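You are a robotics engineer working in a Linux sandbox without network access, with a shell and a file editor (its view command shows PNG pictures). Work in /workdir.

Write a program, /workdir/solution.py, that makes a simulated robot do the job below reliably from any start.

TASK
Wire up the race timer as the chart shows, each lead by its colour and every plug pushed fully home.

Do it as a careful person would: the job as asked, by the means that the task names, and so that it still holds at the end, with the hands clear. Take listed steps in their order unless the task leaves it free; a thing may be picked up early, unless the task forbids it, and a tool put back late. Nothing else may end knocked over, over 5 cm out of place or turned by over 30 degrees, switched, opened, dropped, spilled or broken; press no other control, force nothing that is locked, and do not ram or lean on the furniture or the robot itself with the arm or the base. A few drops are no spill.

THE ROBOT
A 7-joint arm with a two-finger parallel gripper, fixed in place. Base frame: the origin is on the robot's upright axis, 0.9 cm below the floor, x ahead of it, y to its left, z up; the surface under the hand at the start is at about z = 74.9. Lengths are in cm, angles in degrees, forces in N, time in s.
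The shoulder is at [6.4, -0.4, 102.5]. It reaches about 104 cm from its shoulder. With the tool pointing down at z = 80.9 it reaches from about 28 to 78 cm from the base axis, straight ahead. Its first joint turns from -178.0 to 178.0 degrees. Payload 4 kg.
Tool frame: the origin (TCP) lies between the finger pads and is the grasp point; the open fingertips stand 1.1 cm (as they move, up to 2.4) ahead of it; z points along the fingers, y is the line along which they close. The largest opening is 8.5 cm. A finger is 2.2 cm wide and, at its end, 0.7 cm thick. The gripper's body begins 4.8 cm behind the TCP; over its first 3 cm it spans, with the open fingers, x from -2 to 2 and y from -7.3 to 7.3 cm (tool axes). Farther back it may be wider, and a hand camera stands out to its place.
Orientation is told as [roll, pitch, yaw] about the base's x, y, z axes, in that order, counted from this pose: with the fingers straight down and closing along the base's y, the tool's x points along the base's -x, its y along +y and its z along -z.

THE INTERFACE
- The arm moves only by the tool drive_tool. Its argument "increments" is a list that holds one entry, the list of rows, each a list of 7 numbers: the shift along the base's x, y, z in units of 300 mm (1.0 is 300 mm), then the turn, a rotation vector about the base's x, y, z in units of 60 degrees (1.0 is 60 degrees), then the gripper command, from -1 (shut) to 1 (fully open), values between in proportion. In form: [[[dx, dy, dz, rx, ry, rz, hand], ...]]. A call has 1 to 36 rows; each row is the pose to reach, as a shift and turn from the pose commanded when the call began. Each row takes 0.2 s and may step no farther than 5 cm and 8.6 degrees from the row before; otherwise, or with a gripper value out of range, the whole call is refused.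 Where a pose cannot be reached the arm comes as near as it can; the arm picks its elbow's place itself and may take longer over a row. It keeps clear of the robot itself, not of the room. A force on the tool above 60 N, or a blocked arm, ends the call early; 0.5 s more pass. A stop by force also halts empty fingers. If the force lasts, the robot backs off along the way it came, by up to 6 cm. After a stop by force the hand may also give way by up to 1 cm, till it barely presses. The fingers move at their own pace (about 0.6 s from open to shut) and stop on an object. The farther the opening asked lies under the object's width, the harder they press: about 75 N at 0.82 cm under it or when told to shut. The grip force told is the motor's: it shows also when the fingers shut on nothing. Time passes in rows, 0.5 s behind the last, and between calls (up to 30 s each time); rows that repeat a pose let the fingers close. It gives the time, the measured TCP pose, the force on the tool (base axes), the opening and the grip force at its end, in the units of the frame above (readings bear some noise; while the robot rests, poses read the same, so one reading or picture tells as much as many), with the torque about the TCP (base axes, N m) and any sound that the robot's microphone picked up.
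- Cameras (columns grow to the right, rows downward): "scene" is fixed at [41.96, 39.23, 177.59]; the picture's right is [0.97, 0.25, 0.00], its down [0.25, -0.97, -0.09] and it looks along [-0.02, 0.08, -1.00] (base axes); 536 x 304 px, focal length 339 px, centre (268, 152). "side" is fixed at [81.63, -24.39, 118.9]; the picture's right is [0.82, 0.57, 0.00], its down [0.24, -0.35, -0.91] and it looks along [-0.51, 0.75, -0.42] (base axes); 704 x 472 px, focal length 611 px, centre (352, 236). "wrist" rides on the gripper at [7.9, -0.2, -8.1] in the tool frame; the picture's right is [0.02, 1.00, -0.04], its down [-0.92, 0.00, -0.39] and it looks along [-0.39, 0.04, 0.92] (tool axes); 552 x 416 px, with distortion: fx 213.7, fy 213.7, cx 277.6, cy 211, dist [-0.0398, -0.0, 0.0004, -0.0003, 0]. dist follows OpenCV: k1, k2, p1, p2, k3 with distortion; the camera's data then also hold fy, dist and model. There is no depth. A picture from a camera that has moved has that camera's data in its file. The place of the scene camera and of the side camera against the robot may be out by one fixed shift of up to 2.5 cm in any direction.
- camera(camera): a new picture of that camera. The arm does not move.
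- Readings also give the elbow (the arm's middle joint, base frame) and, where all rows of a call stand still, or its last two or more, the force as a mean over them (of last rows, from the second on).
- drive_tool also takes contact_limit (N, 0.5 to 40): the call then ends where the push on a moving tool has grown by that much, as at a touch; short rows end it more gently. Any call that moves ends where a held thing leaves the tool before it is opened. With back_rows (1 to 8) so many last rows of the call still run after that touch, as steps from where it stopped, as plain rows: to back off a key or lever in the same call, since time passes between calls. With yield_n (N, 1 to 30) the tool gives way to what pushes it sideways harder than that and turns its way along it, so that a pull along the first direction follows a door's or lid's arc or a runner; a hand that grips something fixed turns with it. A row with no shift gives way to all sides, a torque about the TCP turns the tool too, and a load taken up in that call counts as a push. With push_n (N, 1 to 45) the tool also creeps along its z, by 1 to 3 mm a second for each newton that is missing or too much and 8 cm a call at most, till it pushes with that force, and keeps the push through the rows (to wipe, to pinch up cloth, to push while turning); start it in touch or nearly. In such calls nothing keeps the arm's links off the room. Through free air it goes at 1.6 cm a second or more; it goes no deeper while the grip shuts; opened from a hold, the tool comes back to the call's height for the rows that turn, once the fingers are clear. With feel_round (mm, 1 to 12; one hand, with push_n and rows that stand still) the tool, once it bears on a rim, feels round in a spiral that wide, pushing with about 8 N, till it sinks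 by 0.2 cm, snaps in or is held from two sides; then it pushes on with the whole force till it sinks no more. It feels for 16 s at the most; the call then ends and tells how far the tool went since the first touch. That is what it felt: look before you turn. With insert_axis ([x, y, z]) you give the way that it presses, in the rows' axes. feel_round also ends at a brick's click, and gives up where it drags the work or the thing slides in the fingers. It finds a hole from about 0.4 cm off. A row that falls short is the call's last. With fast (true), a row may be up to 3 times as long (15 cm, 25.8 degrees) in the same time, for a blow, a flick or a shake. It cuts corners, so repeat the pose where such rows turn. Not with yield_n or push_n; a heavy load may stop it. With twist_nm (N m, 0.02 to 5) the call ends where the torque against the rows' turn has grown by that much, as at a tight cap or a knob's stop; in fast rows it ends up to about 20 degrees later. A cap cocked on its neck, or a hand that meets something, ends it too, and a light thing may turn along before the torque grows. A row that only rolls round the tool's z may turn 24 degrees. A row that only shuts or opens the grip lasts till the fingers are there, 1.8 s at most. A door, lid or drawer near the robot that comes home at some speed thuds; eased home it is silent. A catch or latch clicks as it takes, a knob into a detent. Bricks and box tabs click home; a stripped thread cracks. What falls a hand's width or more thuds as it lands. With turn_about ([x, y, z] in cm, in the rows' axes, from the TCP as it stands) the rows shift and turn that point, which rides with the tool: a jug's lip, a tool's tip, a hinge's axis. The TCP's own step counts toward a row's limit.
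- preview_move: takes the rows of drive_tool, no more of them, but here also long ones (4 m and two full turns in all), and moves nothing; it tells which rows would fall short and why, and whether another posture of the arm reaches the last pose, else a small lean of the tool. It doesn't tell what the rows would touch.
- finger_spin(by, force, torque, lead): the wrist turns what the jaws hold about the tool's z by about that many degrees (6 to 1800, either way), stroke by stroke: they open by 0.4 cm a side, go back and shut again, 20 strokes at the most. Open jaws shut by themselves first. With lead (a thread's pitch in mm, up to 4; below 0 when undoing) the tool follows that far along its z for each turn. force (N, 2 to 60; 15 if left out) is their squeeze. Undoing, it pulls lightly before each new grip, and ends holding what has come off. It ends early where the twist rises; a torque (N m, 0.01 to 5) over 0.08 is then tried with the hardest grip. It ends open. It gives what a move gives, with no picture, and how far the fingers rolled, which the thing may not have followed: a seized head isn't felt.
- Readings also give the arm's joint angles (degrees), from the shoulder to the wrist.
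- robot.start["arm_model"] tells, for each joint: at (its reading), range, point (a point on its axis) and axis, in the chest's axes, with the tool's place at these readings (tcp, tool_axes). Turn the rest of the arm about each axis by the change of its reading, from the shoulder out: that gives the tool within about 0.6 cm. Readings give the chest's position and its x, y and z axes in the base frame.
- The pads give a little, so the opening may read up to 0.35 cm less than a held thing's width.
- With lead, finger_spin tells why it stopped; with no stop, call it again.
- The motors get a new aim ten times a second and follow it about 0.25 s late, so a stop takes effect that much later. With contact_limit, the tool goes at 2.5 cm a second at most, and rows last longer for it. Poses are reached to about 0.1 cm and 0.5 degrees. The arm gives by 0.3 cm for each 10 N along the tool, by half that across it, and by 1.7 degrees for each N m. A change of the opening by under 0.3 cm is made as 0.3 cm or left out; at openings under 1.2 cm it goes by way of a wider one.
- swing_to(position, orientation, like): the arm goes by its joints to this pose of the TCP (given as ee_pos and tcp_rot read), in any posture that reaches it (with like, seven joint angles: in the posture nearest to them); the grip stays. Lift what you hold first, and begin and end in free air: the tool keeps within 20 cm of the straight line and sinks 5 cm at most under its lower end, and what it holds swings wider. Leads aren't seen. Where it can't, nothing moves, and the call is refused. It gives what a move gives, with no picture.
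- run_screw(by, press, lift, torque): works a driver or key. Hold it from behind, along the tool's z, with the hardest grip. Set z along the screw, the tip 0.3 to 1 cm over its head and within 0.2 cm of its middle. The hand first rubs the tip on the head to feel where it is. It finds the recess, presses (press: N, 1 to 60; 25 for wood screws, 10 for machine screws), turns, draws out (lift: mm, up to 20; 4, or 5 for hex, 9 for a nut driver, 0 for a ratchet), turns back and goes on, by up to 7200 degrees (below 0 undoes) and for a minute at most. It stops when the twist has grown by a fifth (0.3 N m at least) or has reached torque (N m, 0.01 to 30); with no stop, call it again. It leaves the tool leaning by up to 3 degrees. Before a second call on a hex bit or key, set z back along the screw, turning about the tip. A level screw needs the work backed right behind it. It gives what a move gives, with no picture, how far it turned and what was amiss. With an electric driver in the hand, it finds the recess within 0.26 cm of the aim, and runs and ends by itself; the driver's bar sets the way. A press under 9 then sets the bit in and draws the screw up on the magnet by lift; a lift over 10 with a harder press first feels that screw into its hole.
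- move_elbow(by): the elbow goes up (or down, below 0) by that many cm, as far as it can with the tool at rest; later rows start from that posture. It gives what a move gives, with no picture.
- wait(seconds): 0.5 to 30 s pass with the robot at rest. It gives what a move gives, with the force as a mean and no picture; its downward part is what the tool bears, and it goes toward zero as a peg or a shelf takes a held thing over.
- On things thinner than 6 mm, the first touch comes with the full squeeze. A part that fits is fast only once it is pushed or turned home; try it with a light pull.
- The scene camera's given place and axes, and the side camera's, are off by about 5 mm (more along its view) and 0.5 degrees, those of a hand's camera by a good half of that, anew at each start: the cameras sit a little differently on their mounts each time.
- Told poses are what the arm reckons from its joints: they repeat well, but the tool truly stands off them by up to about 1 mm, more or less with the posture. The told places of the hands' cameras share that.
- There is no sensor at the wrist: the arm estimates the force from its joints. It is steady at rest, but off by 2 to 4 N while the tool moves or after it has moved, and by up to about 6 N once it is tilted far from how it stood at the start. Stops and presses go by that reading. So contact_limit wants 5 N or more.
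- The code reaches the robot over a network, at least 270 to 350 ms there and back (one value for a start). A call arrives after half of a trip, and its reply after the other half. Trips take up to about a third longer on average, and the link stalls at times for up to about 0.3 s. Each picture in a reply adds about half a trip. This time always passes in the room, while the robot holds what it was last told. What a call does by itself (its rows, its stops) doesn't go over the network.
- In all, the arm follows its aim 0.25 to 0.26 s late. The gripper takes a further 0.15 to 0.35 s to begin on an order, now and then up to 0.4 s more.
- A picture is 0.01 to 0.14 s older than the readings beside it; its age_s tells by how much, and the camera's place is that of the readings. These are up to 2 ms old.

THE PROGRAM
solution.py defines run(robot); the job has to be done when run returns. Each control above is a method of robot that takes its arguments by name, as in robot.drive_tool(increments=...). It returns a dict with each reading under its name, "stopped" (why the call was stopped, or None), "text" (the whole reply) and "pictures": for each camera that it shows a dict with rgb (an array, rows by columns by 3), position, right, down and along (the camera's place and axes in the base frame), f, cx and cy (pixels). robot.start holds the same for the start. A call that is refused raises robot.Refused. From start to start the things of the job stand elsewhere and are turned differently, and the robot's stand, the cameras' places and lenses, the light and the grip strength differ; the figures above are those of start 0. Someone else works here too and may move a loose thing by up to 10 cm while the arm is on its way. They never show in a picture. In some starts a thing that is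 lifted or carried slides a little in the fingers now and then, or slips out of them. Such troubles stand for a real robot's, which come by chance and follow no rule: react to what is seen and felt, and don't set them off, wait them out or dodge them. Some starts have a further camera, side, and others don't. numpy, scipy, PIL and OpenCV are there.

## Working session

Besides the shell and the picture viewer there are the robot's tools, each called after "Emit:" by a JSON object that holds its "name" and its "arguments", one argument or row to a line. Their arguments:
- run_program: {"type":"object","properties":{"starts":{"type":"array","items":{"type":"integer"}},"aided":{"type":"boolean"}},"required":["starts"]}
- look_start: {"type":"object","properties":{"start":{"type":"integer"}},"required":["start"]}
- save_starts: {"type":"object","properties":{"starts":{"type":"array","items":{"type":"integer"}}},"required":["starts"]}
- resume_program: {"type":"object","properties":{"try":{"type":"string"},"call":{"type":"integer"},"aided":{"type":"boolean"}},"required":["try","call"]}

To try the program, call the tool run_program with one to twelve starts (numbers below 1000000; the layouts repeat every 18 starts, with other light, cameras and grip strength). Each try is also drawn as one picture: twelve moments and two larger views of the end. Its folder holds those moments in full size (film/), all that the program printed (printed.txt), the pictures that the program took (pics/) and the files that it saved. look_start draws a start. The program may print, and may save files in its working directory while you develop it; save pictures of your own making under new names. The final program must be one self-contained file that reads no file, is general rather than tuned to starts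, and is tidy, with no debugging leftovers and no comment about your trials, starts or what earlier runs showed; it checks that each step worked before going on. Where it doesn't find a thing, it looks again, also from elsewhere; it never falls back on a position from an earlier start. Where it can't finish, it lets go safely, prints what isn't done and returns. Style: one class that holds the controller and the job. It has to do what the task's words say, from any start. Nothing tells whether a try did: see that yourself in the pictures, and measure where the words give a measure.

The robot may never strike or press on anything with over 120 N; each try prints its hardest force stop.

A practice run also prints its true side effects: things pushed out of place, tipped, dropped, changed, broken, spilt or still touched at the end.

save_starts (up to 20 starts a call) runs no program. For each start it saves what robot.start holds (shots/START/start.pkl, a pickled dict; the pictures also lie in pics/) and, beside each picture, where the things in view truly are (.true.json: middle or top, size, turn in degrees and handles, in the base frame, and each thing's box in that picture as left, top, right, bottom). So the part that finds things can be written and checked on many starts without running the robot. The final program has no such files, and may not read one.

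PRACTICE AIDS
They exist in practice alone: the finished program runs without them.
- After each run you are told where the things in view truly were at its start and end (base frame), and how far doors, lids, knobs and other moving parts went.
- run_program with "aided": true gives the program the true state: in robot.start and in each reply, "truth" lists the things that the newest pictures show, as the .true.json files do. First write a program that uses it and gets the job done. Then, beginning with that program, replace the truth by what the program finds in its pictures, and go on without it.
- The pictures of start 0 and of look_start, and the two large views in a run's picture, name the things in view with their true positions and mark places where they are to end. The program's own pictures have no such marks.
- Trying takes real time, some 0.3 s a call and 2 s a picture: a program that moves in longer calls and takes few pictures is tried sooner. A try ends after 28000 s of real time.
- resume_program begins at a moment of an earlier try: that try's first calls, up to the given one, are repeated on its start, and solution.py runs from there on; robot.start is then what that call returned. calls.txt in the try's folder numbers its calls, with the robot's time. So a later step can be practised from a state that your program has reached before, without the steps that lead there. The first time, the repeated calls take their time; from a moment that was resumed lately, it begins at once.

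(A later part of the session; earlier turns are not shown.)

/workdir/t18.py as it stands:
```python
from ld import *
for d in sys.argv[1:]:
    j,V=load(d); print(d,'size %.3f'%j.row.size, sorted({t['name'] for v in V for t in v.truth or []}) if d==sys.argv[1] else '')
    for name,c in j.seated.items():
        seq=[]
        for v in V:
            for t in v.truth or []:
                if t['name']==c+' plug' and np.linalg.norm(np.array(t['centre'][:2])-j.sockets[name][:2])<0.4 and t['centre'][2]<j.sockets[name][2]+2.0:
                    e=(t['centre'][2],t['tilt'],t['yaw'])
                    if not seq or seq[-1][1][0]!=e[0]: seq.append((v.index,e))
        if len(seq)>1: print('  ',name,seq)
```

Emit:
{"name": "run_program", "arguments": {
  "starts": [54,56,57,58,64,65,68,70,71,60,62,63],
  "aided": true
}}

```text
start 54: the program ran to its end; ended at 1114 s after 508 calls; force stops 0; side effects: none; picture: runs/014_start54/film.png
truly, at the start (base frame, cm): yellow timer lead middle [41.4, 62.4, 75.4]; yellow plug middle [33.6, 61.2, 75.7], turned -32.0 degrees; yellow plug middle [42.5, 54.1, 75.7], turned -38.0 degrees; green timer lead middle [33.9, 68.4, 75.2]; green plug middle [17.7, 66.8, 75.7], turned -25.0 degrees; green plug middle [38.0, 56.0, 75.7], turned -70.0 degrees; red timer lead middle [63.4, 40.8, 75.4]; red plug middle [68.1, 24.1, 75.7], turned -40.0 degrees; red plug middle [46.6, 45.2, 75.7], turned -43.0 degrees; blue timer lead middle [58.9, 39.4, 75.3]; blue plug middle [62.5, 35.3, 75.7], turned -14.0 degrees; blue plug middle [55.4, 30.9, 75.7], turned -1.0 degrees
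truly, at the end (base frame, cm): yellow timer lead middle [19.4, 55.1, 86.7]; yellow plug middle [15.7, 57.9, 80.6], turned 7.0 degrees; yellow plug middle [22.8, 51.3, 80.6], turned -9.0 degrees; green timer lead middle [18.0, 57.8, 89.6]; green plug middle [8.4, 64.7, 79.6], turned -3.0 degrees; green plug middle [26.8, 47.6, 79.6], turned 7.0 degrees; red timer lead middle [52.5, 24.7, 89.5]; red plug middle [60.4, 16.4, 79.6], turned -53.0 degrees; red plug middle [42.1, 33.5, 79.6], turned -83.0 degrees; blue timer lead middle [49.7, 27.0, 86.7]; blue plug middle [53.1, 23.2, 80.4], turned -38.0 degrees; blue plug middle [46.0, 29.8, 80.4], turned 57.0 degrees
robot wall 1445 cpu 85

start 56: the program ran to its end; ended at 1144 s after 513 calls; force stops 1, the hardest at 75 N; side effects: none; picture: runs/014_start56/film.png
truly, at the start (base frame, cm): yellow timer lead middle [39.9, 65.6, 74.6]; yellow plug middle [33.5, 65.6, 75.0], turned -23.0 degrees; yellow plug middle [37.9, 59.7, 75.0], turned -89.0 degrees; green timer lead middle [43.0, 61.5, 74.6]; green plug middle [32.3, 78.4, 75.0], turned -113.0 degrees; green plug middle [37.0, 49.1, 75.0], turned -109.0 degrees; red timer lead middle [68.4, 27.8, 74.6]; red plug middle [69.1, 10.9, 75.0], turned -68.0 degrees; red plug middle [53.2, 34.9, 75.0], turned -50.0 degrees; blue timer lead middle [58.8, 27.2, 74.6]; blue plug middle [56.4, 20.9, 75.0], turned -85.0 degrees; blue plug middle [50.7, 28.7, 75.0], turned -53.0 degrees
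truly, at the end (base frame, cm): yellow timer lead middle [23.7, 50.2, 83.1]; yellow plug middle [21.9, 57.0, 79.8], turned -4.0 degrees; yellow plug middle [27.4, 48.2, 79.8], turned 69.0 degrees; green timer lead middle [27.5, 56.7, 83.9]; green plug middle [16.7, 65.6, 78.7], turned -52.0 degrees; green plug middle [30.0, 43.7, 78.7], turned -79.0 degrees; red timer lead middle [47.4, 16.7, 83.3]; red plug middle [53.6, 5.0, 78.7], turned -48.0 degrees; red plug middle [40.3, 26.9, 78.7], turned -93.0 degrees; blue timer lead middle [46.0, 17.9, 85.6]; blue plug middle [48.4, 13.5, 79.5], turned -121.0 degrees; blue plug middle [43.0, 22.5, 79.5], turned -138.0 degrees
robot wall 1563 cpu 100

start 57: the program ran to its end; ended at 1024 s after 490 calls; force stops 0; side effects: none; picture: runs/014_start57/film.png
truly, at the start (base frame, cm): yellow timer lead middle [33.2, 62.1, 75.1]; yellow plug middle [23.8, 63.9, 75.5], turned -83.0 degrees; yellow plug middle [32.5, 54.6, 75.5], turned -55.0 degrees; green timer lead middle [33.1, 67.0, 75.0]; green plug middle [17.1, 68.9, 75.5], turned -27.0 degrees; green plug middle [35.9, 51.6, 75.5], turned -58.0 degrees; red timer lead middle [64.1, 36.1, 75.0]; red plug middle [72.1, 19.2, 75.5], turned -29.0 degrees; red plug middle [46.8, 38.9, 75.5], turned -38.0 degrees; blue timer lead middle [60.9, 31.7, 75.1]; blue plug middle [60.9, 23.4, 75.5], turned -46.0 degrees; blue plug middle [52.4, 31.6, 75.5], turned -44.0 degrees
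truly, at the end (base frame, cm): yellow timer lead middle [16.5, 51.1, 86.5]; yellow plug middle [12.8, 53.7, 80.4], turned 18.0 degrees; yellow plug middle [20.8, 47.9, 80.4], turned 46.0 degrees; green timer lead middle [18.0, 56.8, 83.0]; green plug middle [4.8, 59.7, 79.4], turned 4.0 degrees; green plug middle [25.1, 44.7, 79.4], turned 13.0 degrees; red timer lead middle [50.5, 23.8, 89.4]; red plug middle [61.9, 17.4, 79.4], turned -51.0 degrees; red plug middle [41.6, 32.5, 79.4], turned -87.0 degrees; blue timer lead middle [49.8, 26.9, 86.5]; blue plug middle [53.8, 23.4, 80.2], turned 17.0 degrees; blue plug middle [45.9, 29.2, 80.1], turned 18.0 degrees
robot wall 1392 cpu 83

start 58: the program ran to its end; ended at 1464 s after 624 calls; force stops 0; side effects: none; picture: runs/014_start58/film.png
truly, at the start (base frame, cm): yellow timer lead middle [35.9, 71.7, 74.5]; yellow plug middle [29.5, 72.2, 74.9], turned -31.0 degrees; yellow plug middle [33.3, 64.3, 74.9], turned -67.0 degrees; green timer lead middle [32.6, 77.1, 74.4]; green plug middle [19.2, 77.4, 74.9], turned -6.0 degrees; green plug middle [40.8, 58.8, 74.9], turned -4.0 degrees; red timer lead middle [59.4, 42.0, 74.4]; red plug middle [62.9, 25.1, 74.9], turned -41.0 degrees; red plug middle [43.5, 43.0, 74.9], turned -34.0 degrees; blue timer lead middle [58.1, 39.5, 74.5]; blue plug middle [57.4, 32.1, 74.9], turned -36.0 degrees; blue plug middle [51.0, 36.4, 74.9], turned -34.0 degrees
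truly, at the end (base frame, cm): yellow timer lead middle [17.9, 56.9, 84.1]; yellow plug middle [15.3, 61.2, 79.7], turned 139.0 degrees; yellow plug middle [21.9, 53.5, 79.7], turned -64.0 degrees; green timer lead middle [20.0, 60.9, 87.8]; green plug middle [8.7, 68.8, 78.8], turned -39.0 degrees; green plug middle [25.4, 49.5, 78.7], turned -69.0 degrees; red timer lead middle [44.5, 23.0, 87.4]; red plug middle [55.3, 15.1, 78.7], turned -44.0 degrees; red plug middle [38.6, 34.3, 78.7], turned -99.0 degrees; blue timer lead middle [46.0, 26.7, 85.7]; blue plug middle [48.7, 22.7, 79.4], turned -99.0 degrees; blue plug middle [42.1, 30.3, 79.4], turned -39.0 degrees
robot wall 1773 cpu 153

start 64: the program ran to its end; ended at 999 s after 437 calls; force stops 0; side effects: none; picture: runs/014_start64/film.png
truly, at the start (base frame, cm): yellow timer lead middle [58.0, 8.3, 73.7]; yellow plug middle [53.8, 15.6, 74.1], turned -109.0 degrees; yellow plug middle [51.6, 5.4, 74.1], turned -121.0 degrees; green timer lead middle [65.9, 14.1, 73.6]; green plug middle [50.2, 20.1, 74.1], turned -59.0 degrees; green plug middle [63.4, -1.7, 74.1], turned -67.0 degrees; red timer lead middle [62.3, -27.8, 73.6]; red plug middle [55.3, -38.3, 74.1], turned -133.0 degrees; red plug middle [56.9, -7.0, 74.1], turned -144.0 degrees; blue timer lead middle [60.5, -20.0, 73.9]; blue plug middle [55.0, -27.4, 74.1], turned -75.0 degrees; blue plug middle [54.8, -15.1, 74.1], turned -77.0 degrees; wiring chart middle [78.5, -17.2, 86.2], turned -102.0 degrees
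truly, at the end (base frame, cm): yellow timer lead middle [40.8, 18.6, 84.6]; yellow plug middle [40.7, 23.5, 78.7], turned -8.0 degrees; yellow plug middle [40.2, 12.9, 78.7], turned -4.0 degrees; green timer lead middle [37.5, 20.3, 85.9]; green plug middle [41.1, 33.4, 77.8], turned -83.0 degrees; green plug middle [40.0, 7.8, 77.8], turned -22.0 degrees; red timer lead middle [35.5, -23.9, 84.4]; red plug middle [38.0, -37.5, 77.8], turned -107.0 degrees; red plug middle [39.1, -11.9, 77.8], turned -167.0 degrees; blue timer lead middle [39.0, -22.6, 84.6]; blue plug middle [38.4, -27.5, 78.5], turned -176.0 degrees; blue plug middle [38.9, -17.0, 78.5], turned -172.0 degrees
robot wall 1318 cpu 77

start 65: the program ran to its end; ended at 1092 s after 497 calls; force stops 0; side effects: none; picture: runs/014_start65/film.png
truly, at the start (base frame, cm): yellow timer lead middle [33.5, 64.5, 73.9]; yellow plug middle [25.4, 59.2, 74.3], turned -47.0 degrees; yellow plug middle [35.1, 59.8, 74.3], turned -40.0 degrees; green timer lead middle [44.4, 64.2, 73.8]; green plug middle [28.1, 67.1, 74.3], turned -44.0 degrees; green plug middle [46.4, 47.2, 74.3], turned -52.0 degrees; red timer lead middle [59.4, 29.3, 73.9]; red plug middle [63.1, 14.3, 74.3], turned -55.0 degrees; red plug middle [44.3, 29.3, 74.3], turned -15.0 degrees; blue timer lead middle [56.8, 31.5, 73.9]; blue plug middle [50.3, 28.6, 74.3], turned -121.0 degrees; blue plug middle [52.4, 39.7, 74.3], turned -131.0 degrees
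truly, at the end (base frame, cm): yellow timer lead middle [19.1, 52.0, 85.2]; yellow plug middle [16.3, 56.4, 79.1], turned -6.0 degrees; yellow plug middle [22.1, 48.0, 79.1], turned 46.0 degrees; green timer lead middle [23.0, 57.1, 82.2]; green plug middle [10.6, 64.6, 78.1], turned -35.0 degrees; green plug middle [25.1, 43.8, 78.1], turned -75.0 degrees; red timer lead middle [41.1, 15.0, 86.6]; red plug middle [51.2, 6.5, 78.1], turned -45.0 degrees; red plug middle [36.7, 27.3, 78.1], turned -105.0 degrees; blue timer lead middle [42.9, 19.4, 84.8]; blue plug middle [45.5, 14.7, 78.8], turned -109.0 degrees; blue plug middle [39.6, 23.0, 78.9], turned 79.0 degrees
robot wall 1444 cpu 92

start 68: the program ran to its end; ended at 1024 s after 441 calls; force stops 0; side effects: none; picture: runs/014_start68/film.png
truly, at the start (base frame, cm): yellow timer lead middle [54.3, 25.4, 74.5]; yellow plug middle [45.9, 29.0, 75.0], turned -79.0 degrees; yellow plug middle [52.2, 17.0, 75.0], turned -55.0 degrees; green timer lead middle [66.6, 22.0, 74.8]; green plug middle [59.0, 36.3, 75.0], turned -69.0 degrees; green plug middle [57.5, 10.0, 75.0], turned -94.0 degrees; red timer lead middle [58.1, -3.4, 74.5]; red plug middle [49.4, -18.1, 75.0], turned -87.0 degrees; red plug middle [47.7, 10.9, 75.0], turned -87.0 degrees; blue timer lead middle [59.3, -8.9, 74.8]; blue plug middle [53.9, -12.0, 75.0], turned -116.0 degrees; blue plug middle [52.3, -4.0, 75.0], turned -92.0 degrees
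truly, at the end (base frame, cm): yellow timer lead middle [36.4, 33.7, 86.2]; yellow plug middle [36.2, 38.2, 79.9], turned -117.0 degrees; yellow plug middle [36.7, 28.7, 79.9], turned -57.0 degrees; green timer lead middle [37.6, 34.9, 83.5]; green plug middle [35.6, 48.2, 78.9], turned -57.0 degrees; green plug middle [37.0, 23.3, 78.9], turned 43.0 degrees; red timer lead middle [39.9, -10.7, 83.7]; red plug middle [39.5, -22.7, 78.9], turned -77.0 degrees; red plug middle [38.2, 2.3, 78.9], turned -142.0 degrees; blue timer lead middle [39.7, -7.7, 85.8]; blue plug middle [39.0, -12.7, 79.7], turned -165.0 degrees; blue plug middle [38.4, -3.2, 79.7], turned 28.0 degrees
robot wall 1323 cpu 103

start 70: the program ran to its end; ended at 1075 s after 495 calls; force stops 0; side effects: none; picture: runs/014_start70/film.png
truly, at the start (base frame, cm): yellow timer lead middle [29.2, 71.8, 73.9]; yellow plug middle [21.3, 66.4, 74.3], turned -27.0 degrees; yellow plug middle [35.8, 66.2, 74.3], turned 7.0 degrees; green timer lead middle [33.3, 75.6, 73.9]; green plug middle [22.1, 78.3, 74.3], turned 0.0 degrees; green plug middle [40.2, 57.1, 74.3], turned -5.0 degrees; red timer lead middle [66.6, 37.9, 73.9]; red plug middle [66.1, 22.0, 74.3], turned -66.0 degrees; red plug middle [49.2, 46.6, 74.3], turned -84.0 degrees; blue timer lead middle [57.7, 33.2, 73.9]; blue plug middle [62.4, 24.4, 74.3], turned -6.0 degrees; blue plug middle [47.9, 32.6, 74.3], turned -49.0 degrees
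truly, at the end (base frame, cm): yellow timer lead middle [20.7, 53.3, 85.1]; yellow plug middle [16.8, 56.9, 79.3], turned -6.0 degrees; yellow plug middle [22.7, 49.4, 79.4], turned 165.0 degrees; green timer lead middle [20.8, 56.8, 87.6]; green plug middle [10.5, 64.7, 78.3], turned -33.0 degrees; green plug middle [26.2, 45.2, 78.3], turned -1.0 degrees; red timer lead middle [47.4, 19.6, 88.8]; red plug middle [55.0, 9.4, 78.3], turned -52.0 degrees; red plug middle [39.3, 28.8, 78.3], turned -96.0 degrees; blue timer lead middle [46.6, 21.9, 85.0]; blue plug middle [48.8, 17.2, 79.1], turned -106.0 degrees; blue plug middle [42.7, 24.6, 79.2], turned 57.0 degrees
robot wall 1469 cpu 106

start 71: the program ran to its end; ended at 1527 s after 798 calls; force stops 1, the hardest at 61 N; side effects: none; picture: runs/014_start71/film.png
truly, at the start (base frame, cm): yellow timer lead middle [15.2, 63.6, 74.1]; yellow plug middle [7.1, 62.7, 74.5], turned -37.0 degrees; yellow plug middle [15.0, 56.5, 74.5], turned -59.0 degrees; green timer lead middle [22.9, 78.4, 74.1]; green plug middle [5.4, 81.2, 74.5], turned -47.0 degrees; green plug middle [25.5, 63.8, 74.5], turned -38.0 degrees; red timer lead middle [48.0, 50.8, 74.0]; red plug middle [59.1, 37.0, 74.5], turned 6.0 degrees; red plug middle [29.8, 53.3, 74.5], turned -42.0 degrees; blue timer lead middle [48.8, 41.0, 74.1]; blue plug middle [47.0, 36.6, 74.5], turned -75.0 degrees; blue plug middle [40.8, 37.7, 74.5], turned -43.0 degrees
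truly, at the end (base frame, cm): yellow timer lead middle [5.2, 55.5, 85.5]; yellow plug middle [1.3, 58.3, 79.5], turned 15.0 degrees; yellow plug middle [9.3, 52.2, 79.4], turned 31.0 degrees; green timer lead middle [5.8, 58.4, 87.7]; green plug middle [-6.5, 64.6, 78.5], turned -3.0 degrees; green plug middle [13.4, 49.0, 78.5], turned 12.0 degrees; red timer lead middle [40.1, 26.5, 86.3]; red plug middle [49.4, 20.7, 78.5], turned -28.0 degrees; red plug middle [29.5, 36.3, 78.4], turned -78.0 degrees; blue timer lead middle [38.4, 30.3, 85.4]; blue plug middle [41.5, 26.9, 79.2], turned -92.0 degrees; blue plug middle [33.7, 33.1, 79.2], turned -106.0 degrees
SUPPLY failed
A failed
robot wall 1985 cpu 105

start 60: the program ran to its end; ended at 1079 s after 500 calls; force stops 0; side effects: none; picture: runs/014_start60/film.png
truly, at the start (base frame, cm): yellow timer lead middle [30.3, 70.2, 75.1]; yellow plug middle [22.4, 67.9, 75.5], turned -50.0 degrees; yellow plug middle [30.5, 62.5, 75.5], turned -35.0 degrees; green timer lead middle [30.6, 73.3, 75.0]; green plug middle [17.9, 68.4, 75.5], turned 11.0 degrees; green plug middle [40.8, 62.7, 75.5], turned -54.0 degrees; red timer lead middle [65.8, 47.8, 75.0]; red plug middle [76.9, 29.8, 75.5], turned 2.0 degrees; red plug middle [50.6, 49.0, 75.5], turned -20.0 degrees; blue timer lead middle [65.7, 40.5, 75.1]; blue plug middle [62.3, 34.2, 75.5], turned -72.0 degrees; blue plug middle [57.0, 42.1, 75.5], turned -83.0 degrees
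truly, at the end (base frame, cm): yellow timer lead middle [17.3, 55.2, 86.7]; yellow plug middle [13.5, 57.7, 80.5], turned 57.0 degrees; yellow plug middle [21.0, 51.9, 80.5], turned -58.0 degrees; green timer lead middle [15.8, 59.5, 84.6]; green plug middle [5.6, 63.9, 79.5], turned 2.0 degrees; green plug middle [25.4, 48.6, 79.5], turned 7.0 degrees; red timer lead middle [50.6, 26.8, 89.6]; red plug middle [61.8, 20.4, 79.5], turned -37.0 degrees; red plug middle [42.0, 35.8, 79.5], turned -78.0 degrees; blue timer lead middle [49.9, 29.8, 86.7]; blue plug middle [53.9, 26.6, 80.3], turned -38.0 degrees; blue plug middle [46.3, 32.4, 80.3], turned 62.0 degrees
robot wall 1417 cpu 95

start 62: the program ran to its end; ended at 1045 s after 540 calls; force stops 0; side effects: none; picture: runs/014_start62/film.png
truly, at the start (base frame, cm): yellow timer lead middle [16.9, 62.8, 75.0]; yellow plug middle [9.2, 60.5, 75.4], turned -23.0 degrees; yellow plug middle [22.6, 54.4, 75.4], turned 13.0 degrees; green timer lead middle [26.2, 68.8, 74.9]; green plug middle [12.9, 72.1, 75.4], turned -18.0 degrees; green plug middle [35.9, 49.7, 75.4], turned 7.0 degrees; red timer lead middle [63.3, 43.0, 74.9]; red plug middle [66.6, 30.4, 75.4], turned -71.0 degrees; red plug middle [43.8, 45.2, 75.4], turned -56.0 degrees; blue timer lead middle [56.1, 34.5, 75.0]; blue plug middle [55.0, 28.1, 75.4], turned -62.0 degrees; blue plug middle [48.2, 32.3, 75.4], turned -39.0 degrees
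truly, at the end (base frame, cm): yellow timer lead middle [11.5, 51.2, 86.4]; yellow plug middle [7.3, 53.4, 80.4], turned 19.0 degrees; yellow plug middle [15.3, 47.7, 80.2], turned 39.0 degrees; green timer lead middle [9.8, 52.7, 89.5]; green plug middle [-0.9, 59.3, 79.2], turned -16.0 degrees; green plug middle [19.7, 44.6, 79.2], turned 19.0 degrees; red timer lead middle [45.0, 22.5, 86.5]; red plug middle [56.9, 18.0, 79.2], turned -46.0 degrees; red plug middle [36.4, 32.7, 79.2], turned -86.0 degrees; blue timer lead middle [45.1, 27.6, 86.0]; blue plug middle [48.7, 23.8, 80.0], turned -90.0 degrees; blue plug middle [40.7, 29.6, 80.0], turned 69.0 degrees
robot wall 1472 cpu 94

start 63: the program ran to its end; ended at 1357 s after 607 calls; force stops 0; side effects: none; picture: runs/014_start63/film.png
truly, at the start (base frame, cm): yellow timer lead middle [44.5, 55.1, 73.6]; yellow plug middle [37.0, 53.1, 74.0], turned -41.0 degrees; yellow plug middle [45.3, 46.6, 74.0], turned -19.0 degrees; green timer lead middle [43.7, 69.7, 73.5]; green plug middle [25.8, 76.1, 74.0], turned -57.0 degrees; green plug middle [54.0, 51.8, 74.0], turned 5.0 degrees; red timer lead middle [75.3, 40.6, 73.5]; red plug middle [78.6, 23.3, 74.0], turned -43.0 degrees; red plug middle [59.8, 43.1, 74.0], turned -32.0 degrees; blue timer lead middle [64.0, 35.6, 73.6]; blue plug middle [68.8, 26.7, 74.0], turned 0.0 degrees; blue plug middle [54.5, 35.1, 74.0], turned -48.0 degrees
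truly, at the end (base frame, cm): yellow timer lead middle [27.8, 49.1, 84.9]; yellow plug middle [24.0, 52.3, 78.8], turned 5.0 degrees; yellow plug middle [31.1, 45.1, 78.8], turned -8.0 degrees; green timer lead middle [26.1, 50.0, 87.9]; green plug middle [16.8, 59.4, 77.8], turned -46.0 degrees; green plug middle [34.9, 41.6, 77.8], turned 3.0 degrees; red timer lead middle [57.4, 17.3, 87.5]; red plug middle [67.5, 9.7, 77.8], turned 0.0 degrees; red plug middle [49.4, 27.4, 77.8], turned -24.0 degrees; blue timer lead middle [58.1, 20.6, 84.6]; blue plug middle [60.4, 16.6, 78.5], turned -95.0 degrees; blue plug middle [53.1, 23.7, 78.5], turned -106.0 degrees
robot wall 1808 cpu 134
```

```bash
cd /workdir && export OMP_NUM_THREADS=1 && for d in runs/014_*; do echo $(echo $d | cut -c15-) $(grep RISE $d/dev.txt | awk '{print substr($2,1,4),$3}'); done; python3 t18.py runs/014_* | grep -v size; grep -n "AFTER" runs/014_*/dev.txt | python3 -c "
import sys,re
for l in sys.stdin:
    m=re.search(r'\[(.*?)\] (\S+)',l); v=[float(x) for x in m.group(1).split()]
    if abs(v[2]-0.1)>0.12 or int(m.group(2))>2: print(l.strip()[14:])
"; python3 tab.py runs/014_start62 runs/014_start71 runs/014_start56| cut -c1-190; grep -c LACK runs/014_*/dev.txt | tr '\n' ' '; grep -n "blocked\|stopped.*force\|thud\|pop" runs/014_*/dev.txt | sed -E 's/ q \[[^]]*\]//' | cut -c14-220 | head -30
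```

```text
54 SUPP -0.05 STAR -0.20 A -0.20 B -0.15 D -0.15 C -0.15 DISP -0.10 GOAL -0.10
56 SUPP -0.15 STAR -0.20 A -0.00 B -0.10 D -0.15 C -0.20 DISP -0.30 GOAL -0.10
57 SUPP -0.15 STAR -0.20 A -0.15 B -0.15 D -0.15 C -0.15 DISP -0.10 GOAL -0.10
58 SUPP -0.10 STAR -0.00 A -0.05 B -0.05 D -0.10 C -0.10 DISP -0.15 GOAL -0.10
60 SUPP -0.15 STAR -0.15 A -0.15 B -0.15 D -0.15 C -0.15 DISP -0.15 GOAL -0.20
62 SUPP -0.05 STAR -0.20 A -0.20 B -0.15 D -0.15 C -0.20 DISP -0.20 GOAL -0.25
63 SUPP -0.05 STAR -0.25 A -0.20 B -0.05 D -0.10 C -0.15 DISP -0.15 GOAL -0.15
64 SUPP -0.15 STAR -0.25 A -0.15 B -0.15 D -0.20 C -0.20 DISP -0.25 GOAL -0.20
65 SUPP -0.10 STAR -0.20 A -0.10 B -0.15 D -0.15 C -0.15 DISP -0.15 GOAL -0.15
68 SUPP -0.15 STAR -0.20 A -0.20 B -0.10 D -0.10 C -0.10 DISP -0.20 GOAL -0.15
70 SUPP -0.10 STAR -0.10 A -0.15 B -0.15 D -0.05 C -0.15 DISP -0.20 GOAL -0.25
71 SUPP -0.00 STAR -0.05 A -0.15 B -0.00 D -0.05 C -0.15 DISP -0.10 GOAL -0.05
   SUPPLY [(38, (79.7, 0, -3.0)), (54, (79.8, 2, -4.0))]
   A [(46, (79.7, 5, 69.0)), (47, (79.8, 3, 69.0))]
   A [(21, (79.6, 1, -64.0)), (27, (79.7, 1, -64.0))]
   SUPPLY [(30, (79.7, 2, 12.0)), (40, (79.5, 3, 17.0))]
   A [(48, (79.7, 3, 32.0)), (49, (79.8, 3, 32.0)), (58, (79.4, 2, 31.0))]
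56/dev.txt:294:AFTER A true body bottom - ring [-0.05 -0.12  0.08] 5
58/dev.txt:705:AFTER START true body bottom - ring [-0.02  0.05  0.23] 1
62/dev.txt:233:AFTER SUPPLY true body bottom - ring [ 0.05 -0.14  0.21] 3
63/dev.txt:138:AFTER A true body bottom - ring [-0.09 -0.19  0.15] 4
64/dev.txt:70:AFTER SUPPLY true body bottom - ring [ 0.01  0.05 -0.03] 0
64/dev.txt:122:AFTER A true body bottom - ring [-0.02 -0.07 -0.03] 1
65/dev.txt:137:AFTER A true body bottom - ring [-0.09 -0.13  0.11] 4
70/dev.txt:144:AFTER A true body bottom - ring [ 0.02 -0.18  0.16] 4
71/dev.txt:374:AFTER SUPPLY true body bottom - ring [0.15 0.1  0.4 ] 5
71/dev.txt:435:AFTER SUPPLY true body bottom - ring [ 0.05 -0.1   0.2 ] 3
71/dev.txt:580:AFTER A true body bottom - ring [ 2.55  7.71 -3.3 ] 22
62 DISPLAY p14  h-55  s72 z2.2 fit+0.01,-0.01,+0.01  +0 f0.14 tr+0.06,+0.11,-0.03 t0 |0.30 snap26 |-0.28 T
62 D       p22  h-75  s58 z1.7 fit+0.04,+0.02,+0.02  -4 f0.08 tr-0.02,+0.02,+0.06 t1 |0.47 |0.12 snap40 |0.32 T
62 SUPPLY  p29  h55   s72 z2.2 fit+0.02,-0.06,+0.01  +1 f0.18 tr-0.07,+0.03,+0.06 t1 |0.65 FEEL |-0.00 |0.23 snap34 |0.40 T
62 A       p37  h75   s30 z1.8 fit-0.01,-0.07,-0.01  +4 f0.55 tr-0.04,-0.04,+0.05 t0 |0.48 snap28 |-0.11 T
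62 GOAL    p44  h-10  s88 z1.9 fit+0.03,-0.02,+0.02  -1 f0.12 tr+0.00,+0.07,-0.01 t1 |0.92 |0.69 snap44 |-0.24 T
62 C       p51  h-50  s72 z2.2 fit+0.01,+0.01,+0.01  +0 f0.14 tr+0.09,+0.06,-0.07 t0 |0.91 snap38 |-0.31 T
62 B       p59  h55   s72 z2.2 fit+0.04,-0.02,+0.03  -1 f0.15 tr+0.06,-0.06,-0.03 t1 |0.92 |0.02 snap40 |0.32 T
62 START   p66  h20   s50 z2.4 fit+0.02,+0.03,+0.02  -1 f0.18 tr+0.07,+0.06,-0.06 t0 |0.91 |0.71 snap40 |-0.36 T
71 DISPLAY p13  h-55  s72 z2.2 fit+0.00,-0.00,+0.00  +0 f0.14 tr+0.07,+0.06,+0.00 t0 |0.41 snap30 |-0.19 T
71 D       p21  h-70  s50 z1.7 fit+0.11,-0.02,+0.08  -4 f0.21 tr-0.03,-0.00,+0.15 t2 |0.56 |0.28 |0.46 |0.47 F
71 D       p22  h-70  s50 z1.7 fit+0.01,-0.04,+0.01  -4 f0.22 tr-0.25,-0.03,+0.22 t2 |1.55 FEEL |0.55 snap38 |0.11 T
71 SUPPLY  p29  h50   s78 z2.1 fit-0.05,-0.02,-0.05  +2 f0.12 tr-0.11,-0.04,-0.06 t1 |0.64 FEEL |-0.09 |0.29 |0.32 F
71 SUPPLY  p30  h50   s78 z1.6 fit-0.27,-0.02,-0.21  +5 f0.13 tr-0.25,+0.02,-0.20 t2 |0.21 |0.16 |0.32 |0.32 F
71 SUPPLY  p31  h50   s78 z1.6 fit-0.26,-0.03,-0.20  +1 f0.12 tr-0.38,+0.05,+0.03 t3 |0.46 |0.37 |0.31 |0.31 F
71 SUPPLY  p39  h55   s50 z1.7 fit-0.01,-0.05,-0.01  +1 f0.17 tr-0.11,-0.04,+0.08 t1 |0.84 FEEL snap34 |0.05 T
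71 A       p47  h70   s65 z1.6 fit+0.00,+0.00,-0.01  +0 f0.17 tr-0.02,+0.05,-0.04 t1 |0.66 FEEL |0.12 |0.48 |0.45 F
71 A       p48  h70   s65 z1.6 fit-0.20,-0.04,-0.17  -8 f0.18 tr-0.32,-0.01,-0.02 t3 |0.46 |0.41 |0.45 |0.45 F
71 A       p49  h70   s65 z1.6 fit-0.15,-0.04,-0.13  -8 f0.16 tr-0.32,-0.04,-0.02 t3 |1.05 FEEL F
71 A       p57  h70   s58 z1.7 fit+0.04,-0.01,+0.02  -3 f0.18 tr+0.01,+0.00,+0.08 t1 |0.75 FEEL snap22 |0.01 T
71 B       p65  h50   s83 z2.0 fit+0.01,-0.08,+0.01  -1 f0.12 tr-0.01,-0.06,-0.04 t0 |0.97 snap30 |-0.04 T
71 START   p72  h35   s65 z2.3 fit+0.07,+0.01,+0.05  -2 f0.15 tr+0.11,+0.03,+0.01 t1 |0.89 snap34 |-0.16 T
71 GOAL    p79  h10   s78 z2.1 fit+0.03,-0.06,+0.02  -2 f0.13 tr+0.02,-0.03,+0.01 t1 |1.01 snap39 |-0.08 T
71 C       p86  h-40  s72 z2.2 fit+0.07,-0.01,+0.05  -2 f0.15 tr+0.08,+0.02,+0.05 t1 |0.94 |0.35 snap34 |-0.01 T
56 DISPLAY p15  h-55  s78 z2.5 fit+0.05,+0.05,+0.03  -2 f0.16 tr+0.05,+0.12,+0.06 t1 |0.39 snap24 |-0.18 T
56 D       p23  h-80  s58 z1.7 fit+0.01,+0.02,-0.01  -3 f0.09 tr-0.11,-0.05,+0.03 t1 |0.52 snap17 |0.07 T
56 SUPPLY  p37  h55   s78 z2.1 fit-0.08,+0.04,-0.07  +3 f0.21 tr-0.04,-0.02,+0.02 t0 |0.56 snap28 |-0.13 T
56 A       p45  h35   s30 z1.8 fit+0.13,+0.06,+0.10  -1 f0.25 tr+0.14,+0.01,+0.16 t3 |0.77 FEEL snap20 |-0.01 T
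56 B       p53  h-20  s72 z2.2 fit+0.06,+0.01,+0.04  -3 f0.12 tr-0.01,+0.01,+0.04 t2 snap14 |-0.12 |-0.13 T
56 START   p60  h10   s83 z2.5 fit+0.05,+0.08,+0.03  -9 f0.14 tr+0.05,+0.15,+0.06 t1 |0.85 snap28 |-0.22 T
56 GOAL    p67  h10   s83 z2.0 fit+0.03,-0.01,+0.02  -1 f0.18 tr-0.02,-0.07,+0.09 t5 |1.64 snap30 |-0.24 T
56 C       p74  h-35  s78 z2.1 fit+0.03,+0.00,+0.03  -2 f0.17 tr+0.03,-0.04,+0.02 t0 |0.86 snap26 |-0.17 T
runs/014_start54/dev.txt:0 runs/014_start56/dev.txt:0 runs/014_start57/dev.txt:0 runs/014_start58/dev.txt:2 runs/014_start60/dev.txt:1 runs/014_start62/dev.txt:1 runs/014_start63/dev.txt:0 runs/014_start64/dev.txt:0 runs/014_start65/dev.txt:1 runs/014_start68/dev.txt:0 runs/014_start70/dev.txt:4 runs/014_start71/dev.txt:0 t56/dev.txt:296:  #226 swing t 507.9 [26.81, 44.89, 86.69] F [0.6, -1.0, 1.4] g 2.75 dq 22  {'stopped': 'the force on the tool passed its limit at 75 N (the readings are from after the stop)', 'stops so far'
t58/dev.txt:193:  #146 drive t 391.6 [22.41, 61.3, 77.3] F [4.2, -0.8, -2.8] g 0.55   {'stopped': 'stopped in row 4: the arm was blocked (hand on something outside)', 'stops so far': 1}
t63/dev.txt:652:  #497 drive t 1094.3 [14.91, 57.57, 79.96] F [-1.4, -0.9, -1.4] g 1.47   {'stopped': 'stopped in row 1: the arm was blocked', 'stops so far': 1}
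t71/dev.txt:259:  #210 drive t 405.4 [1.7, 56.76, 80.51] F [1.4, -7.2, -2.4] g 1.44   {'stopped': 'stopped in row 1: the arm was blocked', 'stops so far': 1}
t71/dev.txt:290:  #237 drive t 437.9 [1.62, 57.17, 80.66] F [2.2, -2.0, -6.4] g 1.44   {'stopped': 'stopped in row 1: the arm was blocked', 'stops so far': 2}
t71/dev.txt:331:  #272 drive t 480.7 [1.62, 57.01, 80.88] F [1.1, -2.1, -6.6] g 1.48   {'stopped': 'stopped in row 2: the arm was blocked', 'stops so far': 3}
t71/dev.txt:525:  #426 drive t 752.2 [9.83, 51.21, 81.06] F [-0.2, -2.2, -7.5] g 1.44   {'stopped': 'stopped in row 1: the force on the tool passed its limit at 61 N (the readings are from after the stop)', 
t71/dev.txt:575:  #467 drive t 821.9 [12.57, 59.38, 77.67] F [-0.5, -2.2, -1.5] g 1.44  {'contact_limit': 8} {'stopped': 'stopped in row 8: the force on the tool changed by as much as was asked', 'stops so f
```

```bash
cd /workdir && cat > seg.sh <<'E'
awk "/HELD photo $2 /,/^AFTER/" runs/$1/dev.txt | sed -E 's/ q \[[^]]*\]//; s/ t [0-9.]+//; s/ drive//; s/,//g; s/ +/ /g' | cut -c1-${3:-150}
E
chmod +x seg.sh; ./seg.sh 014_start62 29; ./seg.sh 014_start71 29 | head -60
```

```text
HELD photo 29 [-0.13 0. 2.22] 72.0 -> [-0.11 -0.06 2.23] 73 flaw 0.18 true [-0.2 0.03 2.28] tilt 1
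 #148 [7.96 51.61 83.36] F [-0.3 -0.9 2.4] g 1.44 
 #149 [7.97 51.63 82.82] F [-0.2 -1.8 2.6] g 1.44 
 #150 [7.96 51.63 82.32] F [-0.3 -0.8 2.6] g 1.44 
 #151 [7.94 51.64 81.95] F [0.2 -1.2 5.5] g 1.44 
 #152 [7.93 51.63 81.9] F [-0.7 -3.0 12.9] g 1.44 
 #153 [7.94 51.58 81.86] F [-0.3 -4.0 15.5] g 1.44 
 #154 [7.94 51.57 81.85] F [0.0 -4.8 19.1] g 1.44 
PRESS 15 False tool-home [-0. -0.02 0.65] room 1.35
 #155 [7.93 51.62 81.89] F [-1.0 0.7 3.9] g 1.44 
 #156 [7.98 51.34 81.6] F [-0.2 -1.8 4.5] g 1.44 {'push_n': 12 'feel_round': 7} {'stopped': 'stopped in row 6: it sank and bears again or is held from
 #157 [7.99 51.31 81.58] F [0.5 -4.8 11.6] g 1.44 
 #158 [7.99 51.27 81.49] F [0.7 -6.7 19.8] g 1.44 
 #159 [8.0 51.27 81.33] F [-0.2 -7.1 24.1] g 1.44 
 #160 [8.03 51.21 81.27] F [0.1 -6.5 31.4] g 1.44 
 #161 [8.04 51.18 81.24] F [0.9 -8.4 39.9] g 1.44 
 #162 [8.02 51.16 81.22] F [0.6 -8.0 44.2] g 1.44 
 #163 [8.02 51.14 81.2] F [0.7 -5.9 47.6] g 1.44 
PRESS 44 False tool-home [ 0.08 -0.45 -0. ] room 0.89
 #164 [7.99 51.33 81.31] F [-2.0 -0.4 6.3] g 1.44 
 #165 [7.99 51.32 81.3] F [-1.5 -2.6 2.4] g 2.83 
 #166 [7.75 52.22 81.73] F [0.7 -2.2 2.1] g 2.83 {'contact_limit': 12} 
 #167 [7.73 52.22 81.67] F [0.4 -1.7 2.3] g 1.48 
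 #168 [7.73 52.19 81.66] F [0.8 -4.8 11.1] g 1.48 
 #169 [7.74 52.14 81.64] F [0.1 -5.6 18.9] g 1.48 
 #170 [7.75 52.12 81.63] F [0.6 -8.1 28.4] g 1.48 
 #171 [7.76 52.11 81.61] F [1.2 -7.2 34.8] g 1.48 
 #172 [7.73 52.09 81.44] F [1.4 -6.3 41.3] g 1.48 
 #173 [7.73 52.09 81.43] F [1.2 -5.7 47.3] g 1.44 
PRESS 44 False tool-home [-0.21 0.5 0.23] room 0.97
 #174 [7.73 52.23 81.46] F [-0.8 0.3 6.6] g 1.44 
 #175 [7.74 52.03 81.24] F [-0.1 -1.4 4.0] g 2.79 
 #176 [7.74 52.15 81.63] F [0.1 -2.2 2.2] g 2.79 {'contact_limit': 12} 
 #177 [7.7 52.15 81.65] F [0.1 -1.9 2.2] g 1.48 
 #178 [7.7 52.13 81.64] F [-0.3 -4.9 11.2] g 1.48 
 #179 [7.71 52.1 81.62] F [0.2 -6.7 19.3] g 1.48 
 #180 [7.7 52.08 81.63] F [-0.6 -7.1 26.3] g 1.48 
 #181 [7.7 52.04 81.6] F [0.5 -7.3 34.0] g 1.44 {'heard': 'snap'}
 #182 [7.7 52.03 81.6] F [0.6 -7.4 35.7] g 1.44 
PRESS 44 True tool-home [-0.24 0.44 0.4 ] room 1.12
 #183 [7.69 52.13 81.63] F [-1.4 1.3 3.5] g 1.44 
INSERT True
 #184 [7.66 51.99 81.49] F [-0.5 -0.5 1.4] g 2.79 
 #185 [8.94 48.43 82.75] F [-0.9 -1.1 1.2] g 2.79 {'contact_limit': 15} 
 #186 photo 30
AFTER SUPPLY true body bottom - ring [ 0.05 -0.14 0.21] 3
HELD photo 29 [-0.23 0. 2.12] 78.0 -> [-0.28 -0.02 2.07] 80 flaw 0.12 true [-0.34 -0.04 2.06] tilt 1
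 #174 [1.72 56.39 82.38] F [1.1 -3.5 -3.5] g 1.44 
 #175 [1.81 56.43 81.71] F [1.6 -4.1 -3.7] g 1.44 
 #176 [1.83 56.42 81.21] F [2.1 -4.0 -3.7] g 1.44 
 #177 [1.81 56.44 80.95] F [2.1 -4.7 0.2] g 1.44 
 #178 [1.79 56.47 80.83] F [2.7 -7.8 6.6] g 1.44 
 #179 [1.79 56.45 80.82] F [2.8 -7.1 8.9] g 1.44 
 #180 [1.79 56.44 80.8] F [2.7 -7.9 11.7] g 1.44 
PRESS 15 False tool-home [0.02 0.02 0.64] room 1.40
 #181 [1.78 56.49 80.84] F [2.0 -3.3 -0.3] g 1.44 
 #182 [1.85 56.11 80.46] F [2.3 -4.2 -1.1] g 1.44 {'push_n': 12 'feel_round': 7} {'stopped': 'stopped in row 6: it sank and bears again or is held fro
 #183 [1.85 56.08 80.44] F [2.3 -7.4 5.9] g 1.44 
 #184 [1.85 56.03 80.4] F [2.7 -10.5 14.0] g 1.44 
 #185 [1.86 56.04 80.26] F [2.8 -10.4 19.4] g 1.44 
 #186 [1.86 56.01 80.22] F [2.5 -11.3 25.3] g 1.44 
 #187 [1.86 56.02 80.14] F [1.6 -11.8 31.2] g 1.44 
 #188 [1.86 56.0 80.11] F [1.3 -9.0 35.0] g 1.44 
 #189 [1.85 55.98 80.09] F [2.8 -8.1 39.6] g 1.44 
 #190 [1.86 55.95 80.08] F [1.3 -7.9 40.1] g 1.44 
 #191 [1.86 55.94 80.07] F [0.7 -5.9 40.4] g 1.44 
PRESS 44 False tool-home [ 0.09 -0.48 -0.09] room 1.05
 #192 [1.85 56.1 80.24] F [1.7 -3.1 1.5] g 1.44 
 #193 [1.85 56.1 80.24] F [1.6 -5.2 -3.5] g 2.81 
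 #194 [1.63 56.96 80.67] F [0.8 -4.2 -2.8] g 2.81 {'contact_limit': 12} 
 #195 [1.68 56.97 80.66] F [0.9 -4.1 -3.3] g 1.48 
 #196 [1.68 56.95 80.66] F [2.6 -7.7 4.9] g 1.48 
 #197 [1.68 56.93 80.64] F [1.4 -10.8 12.8] g 1.48 
 #198 [1.69 56.88 80.63] F [1.6 -9.7 18.9] g 1.44 
 #199 [1.69 56.86 80.61] F [1.9 -12.7 27.5] g 1.44 
 #200 [1.68 56.84 80.56] F [1.9 -11.2 33.5] g 1.44 
 #201 [1.68 56.82 80.55] F [2.2 -10.4 37.3] g 1.44 
 #202 [1.69 56.81 80.53] F [2.6 -9.3 39.8] g 1.44 
 #203 [1.69 56.79 80.52] F [2.5 -7.5 39.5] g 1.44 
 #204 [1.69 56.79 80.51] F [2.3 -8.0 39.8] g 1.44 
 #205 [1.7 56.76 80.52] F [0.3 -6.3 39.9] g 1.44 
 #206 [1.7 56.75 80.51] F [1.5 -6.8 39.9] g 1.44 
 #207 [1.7 56.75 80.51] F [1.1 -4.8 39.4] g 1.44 
 #208 [1.7 56.75 80.5] F [1.3 -5.5 40.0] g 1.44 
 #209 [1.7 56.75 80.5] F [1.0 -5.7 40.2] g 1.44 
 #210 [1.7 56.76 80.51] F [1.4 -7.2 -2.4] g 1.44 {'stopped': 'stopped in row 1: the arm was blocked' 'stops so far': 1}
 #211 [1.7 56.75 80.5] F [1.1 -7.7 4.8] g 1.44 {'stops so far': 1}
 #212 [1.71 56.75 80.5] F [1.2 -10.4 13.4] g 1.44 {'stops so far': 1}
 #213 [1.71 56.74 80.49] F [1.5 -10.9 21.7] g 1.44 {'stops so far': 1}
 #214 [1.71 56.73 80.48] F [1.7 -9.0 29.1] g 1.44 {'stops so far': 1}
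 #215 [1.71 56.71 80.45] F [1.9 -9.8 36.3] g 1.44 {'stops so far': 1}
PRESS 44 False tool-home [-0.06 0.29 0.29] room 1.22
 #216 [1.69 56.78 80.49] F [1.2 -6.1 -0.2] g 1.44 {'stops so far': 1}
 #217 [1.69 56.79 80.5] F [1.1 -4.9 -3.9] g 2.81 {'stops so far': 1}
 #218 [1.68 57.01 80.56] F [1.8 -5.3 -4.2] g 2.81 {'contact_limit': 12} {'stops so far': 1}
 #219 [1.71 57.02 80.6] F [1.8 -5.1 -3.8] g 1.48 {'stops so far': 1}
 #220 [1.71 57.0 80.6] F [2.2 -8.1 4.2] g 1.48 {'stops so far': 1}
 #221 [1.71 56.97 80.58] F [2.6 -9.2 11.7] g 1.48 {'stops so far': 1}
 #222 [1.72 56.96 80.56] F [2.6 -9.8 19.5] g 1.48 {'stops so far': 1}
 #223 [1.72 56.93 80.54] F [3.7 -12.9 27.3] g 1.48 {'stops so far': 1}
 #224 [1.7 56.92 80.54] F [1.8 -11.1 33.9] g 1.48 {'stops so far': 1}
 #225 [1.71 56.9 80.52] F [1.9 -11.0 37.6] g 1.48 {'stops so far': 1}
 #226 [1.71 56.88 80.51] F [2.0 -10.0 40.2] g 1.48 {'stops so far': 1}
 #227 [1.71 56.87 80.5] F [1.9 -7.9 39.7] g 1.48 {'stops so far': 1}
 #228 [1.73 56.85 80.49] F [1.5 -6.3 39.1] g 1.48 {'stops so far': 1}
 #229 [1.73 56.85 80.48] F [1.5 -7.1 40.0] g 1.48 {'stops so far': 1}
```

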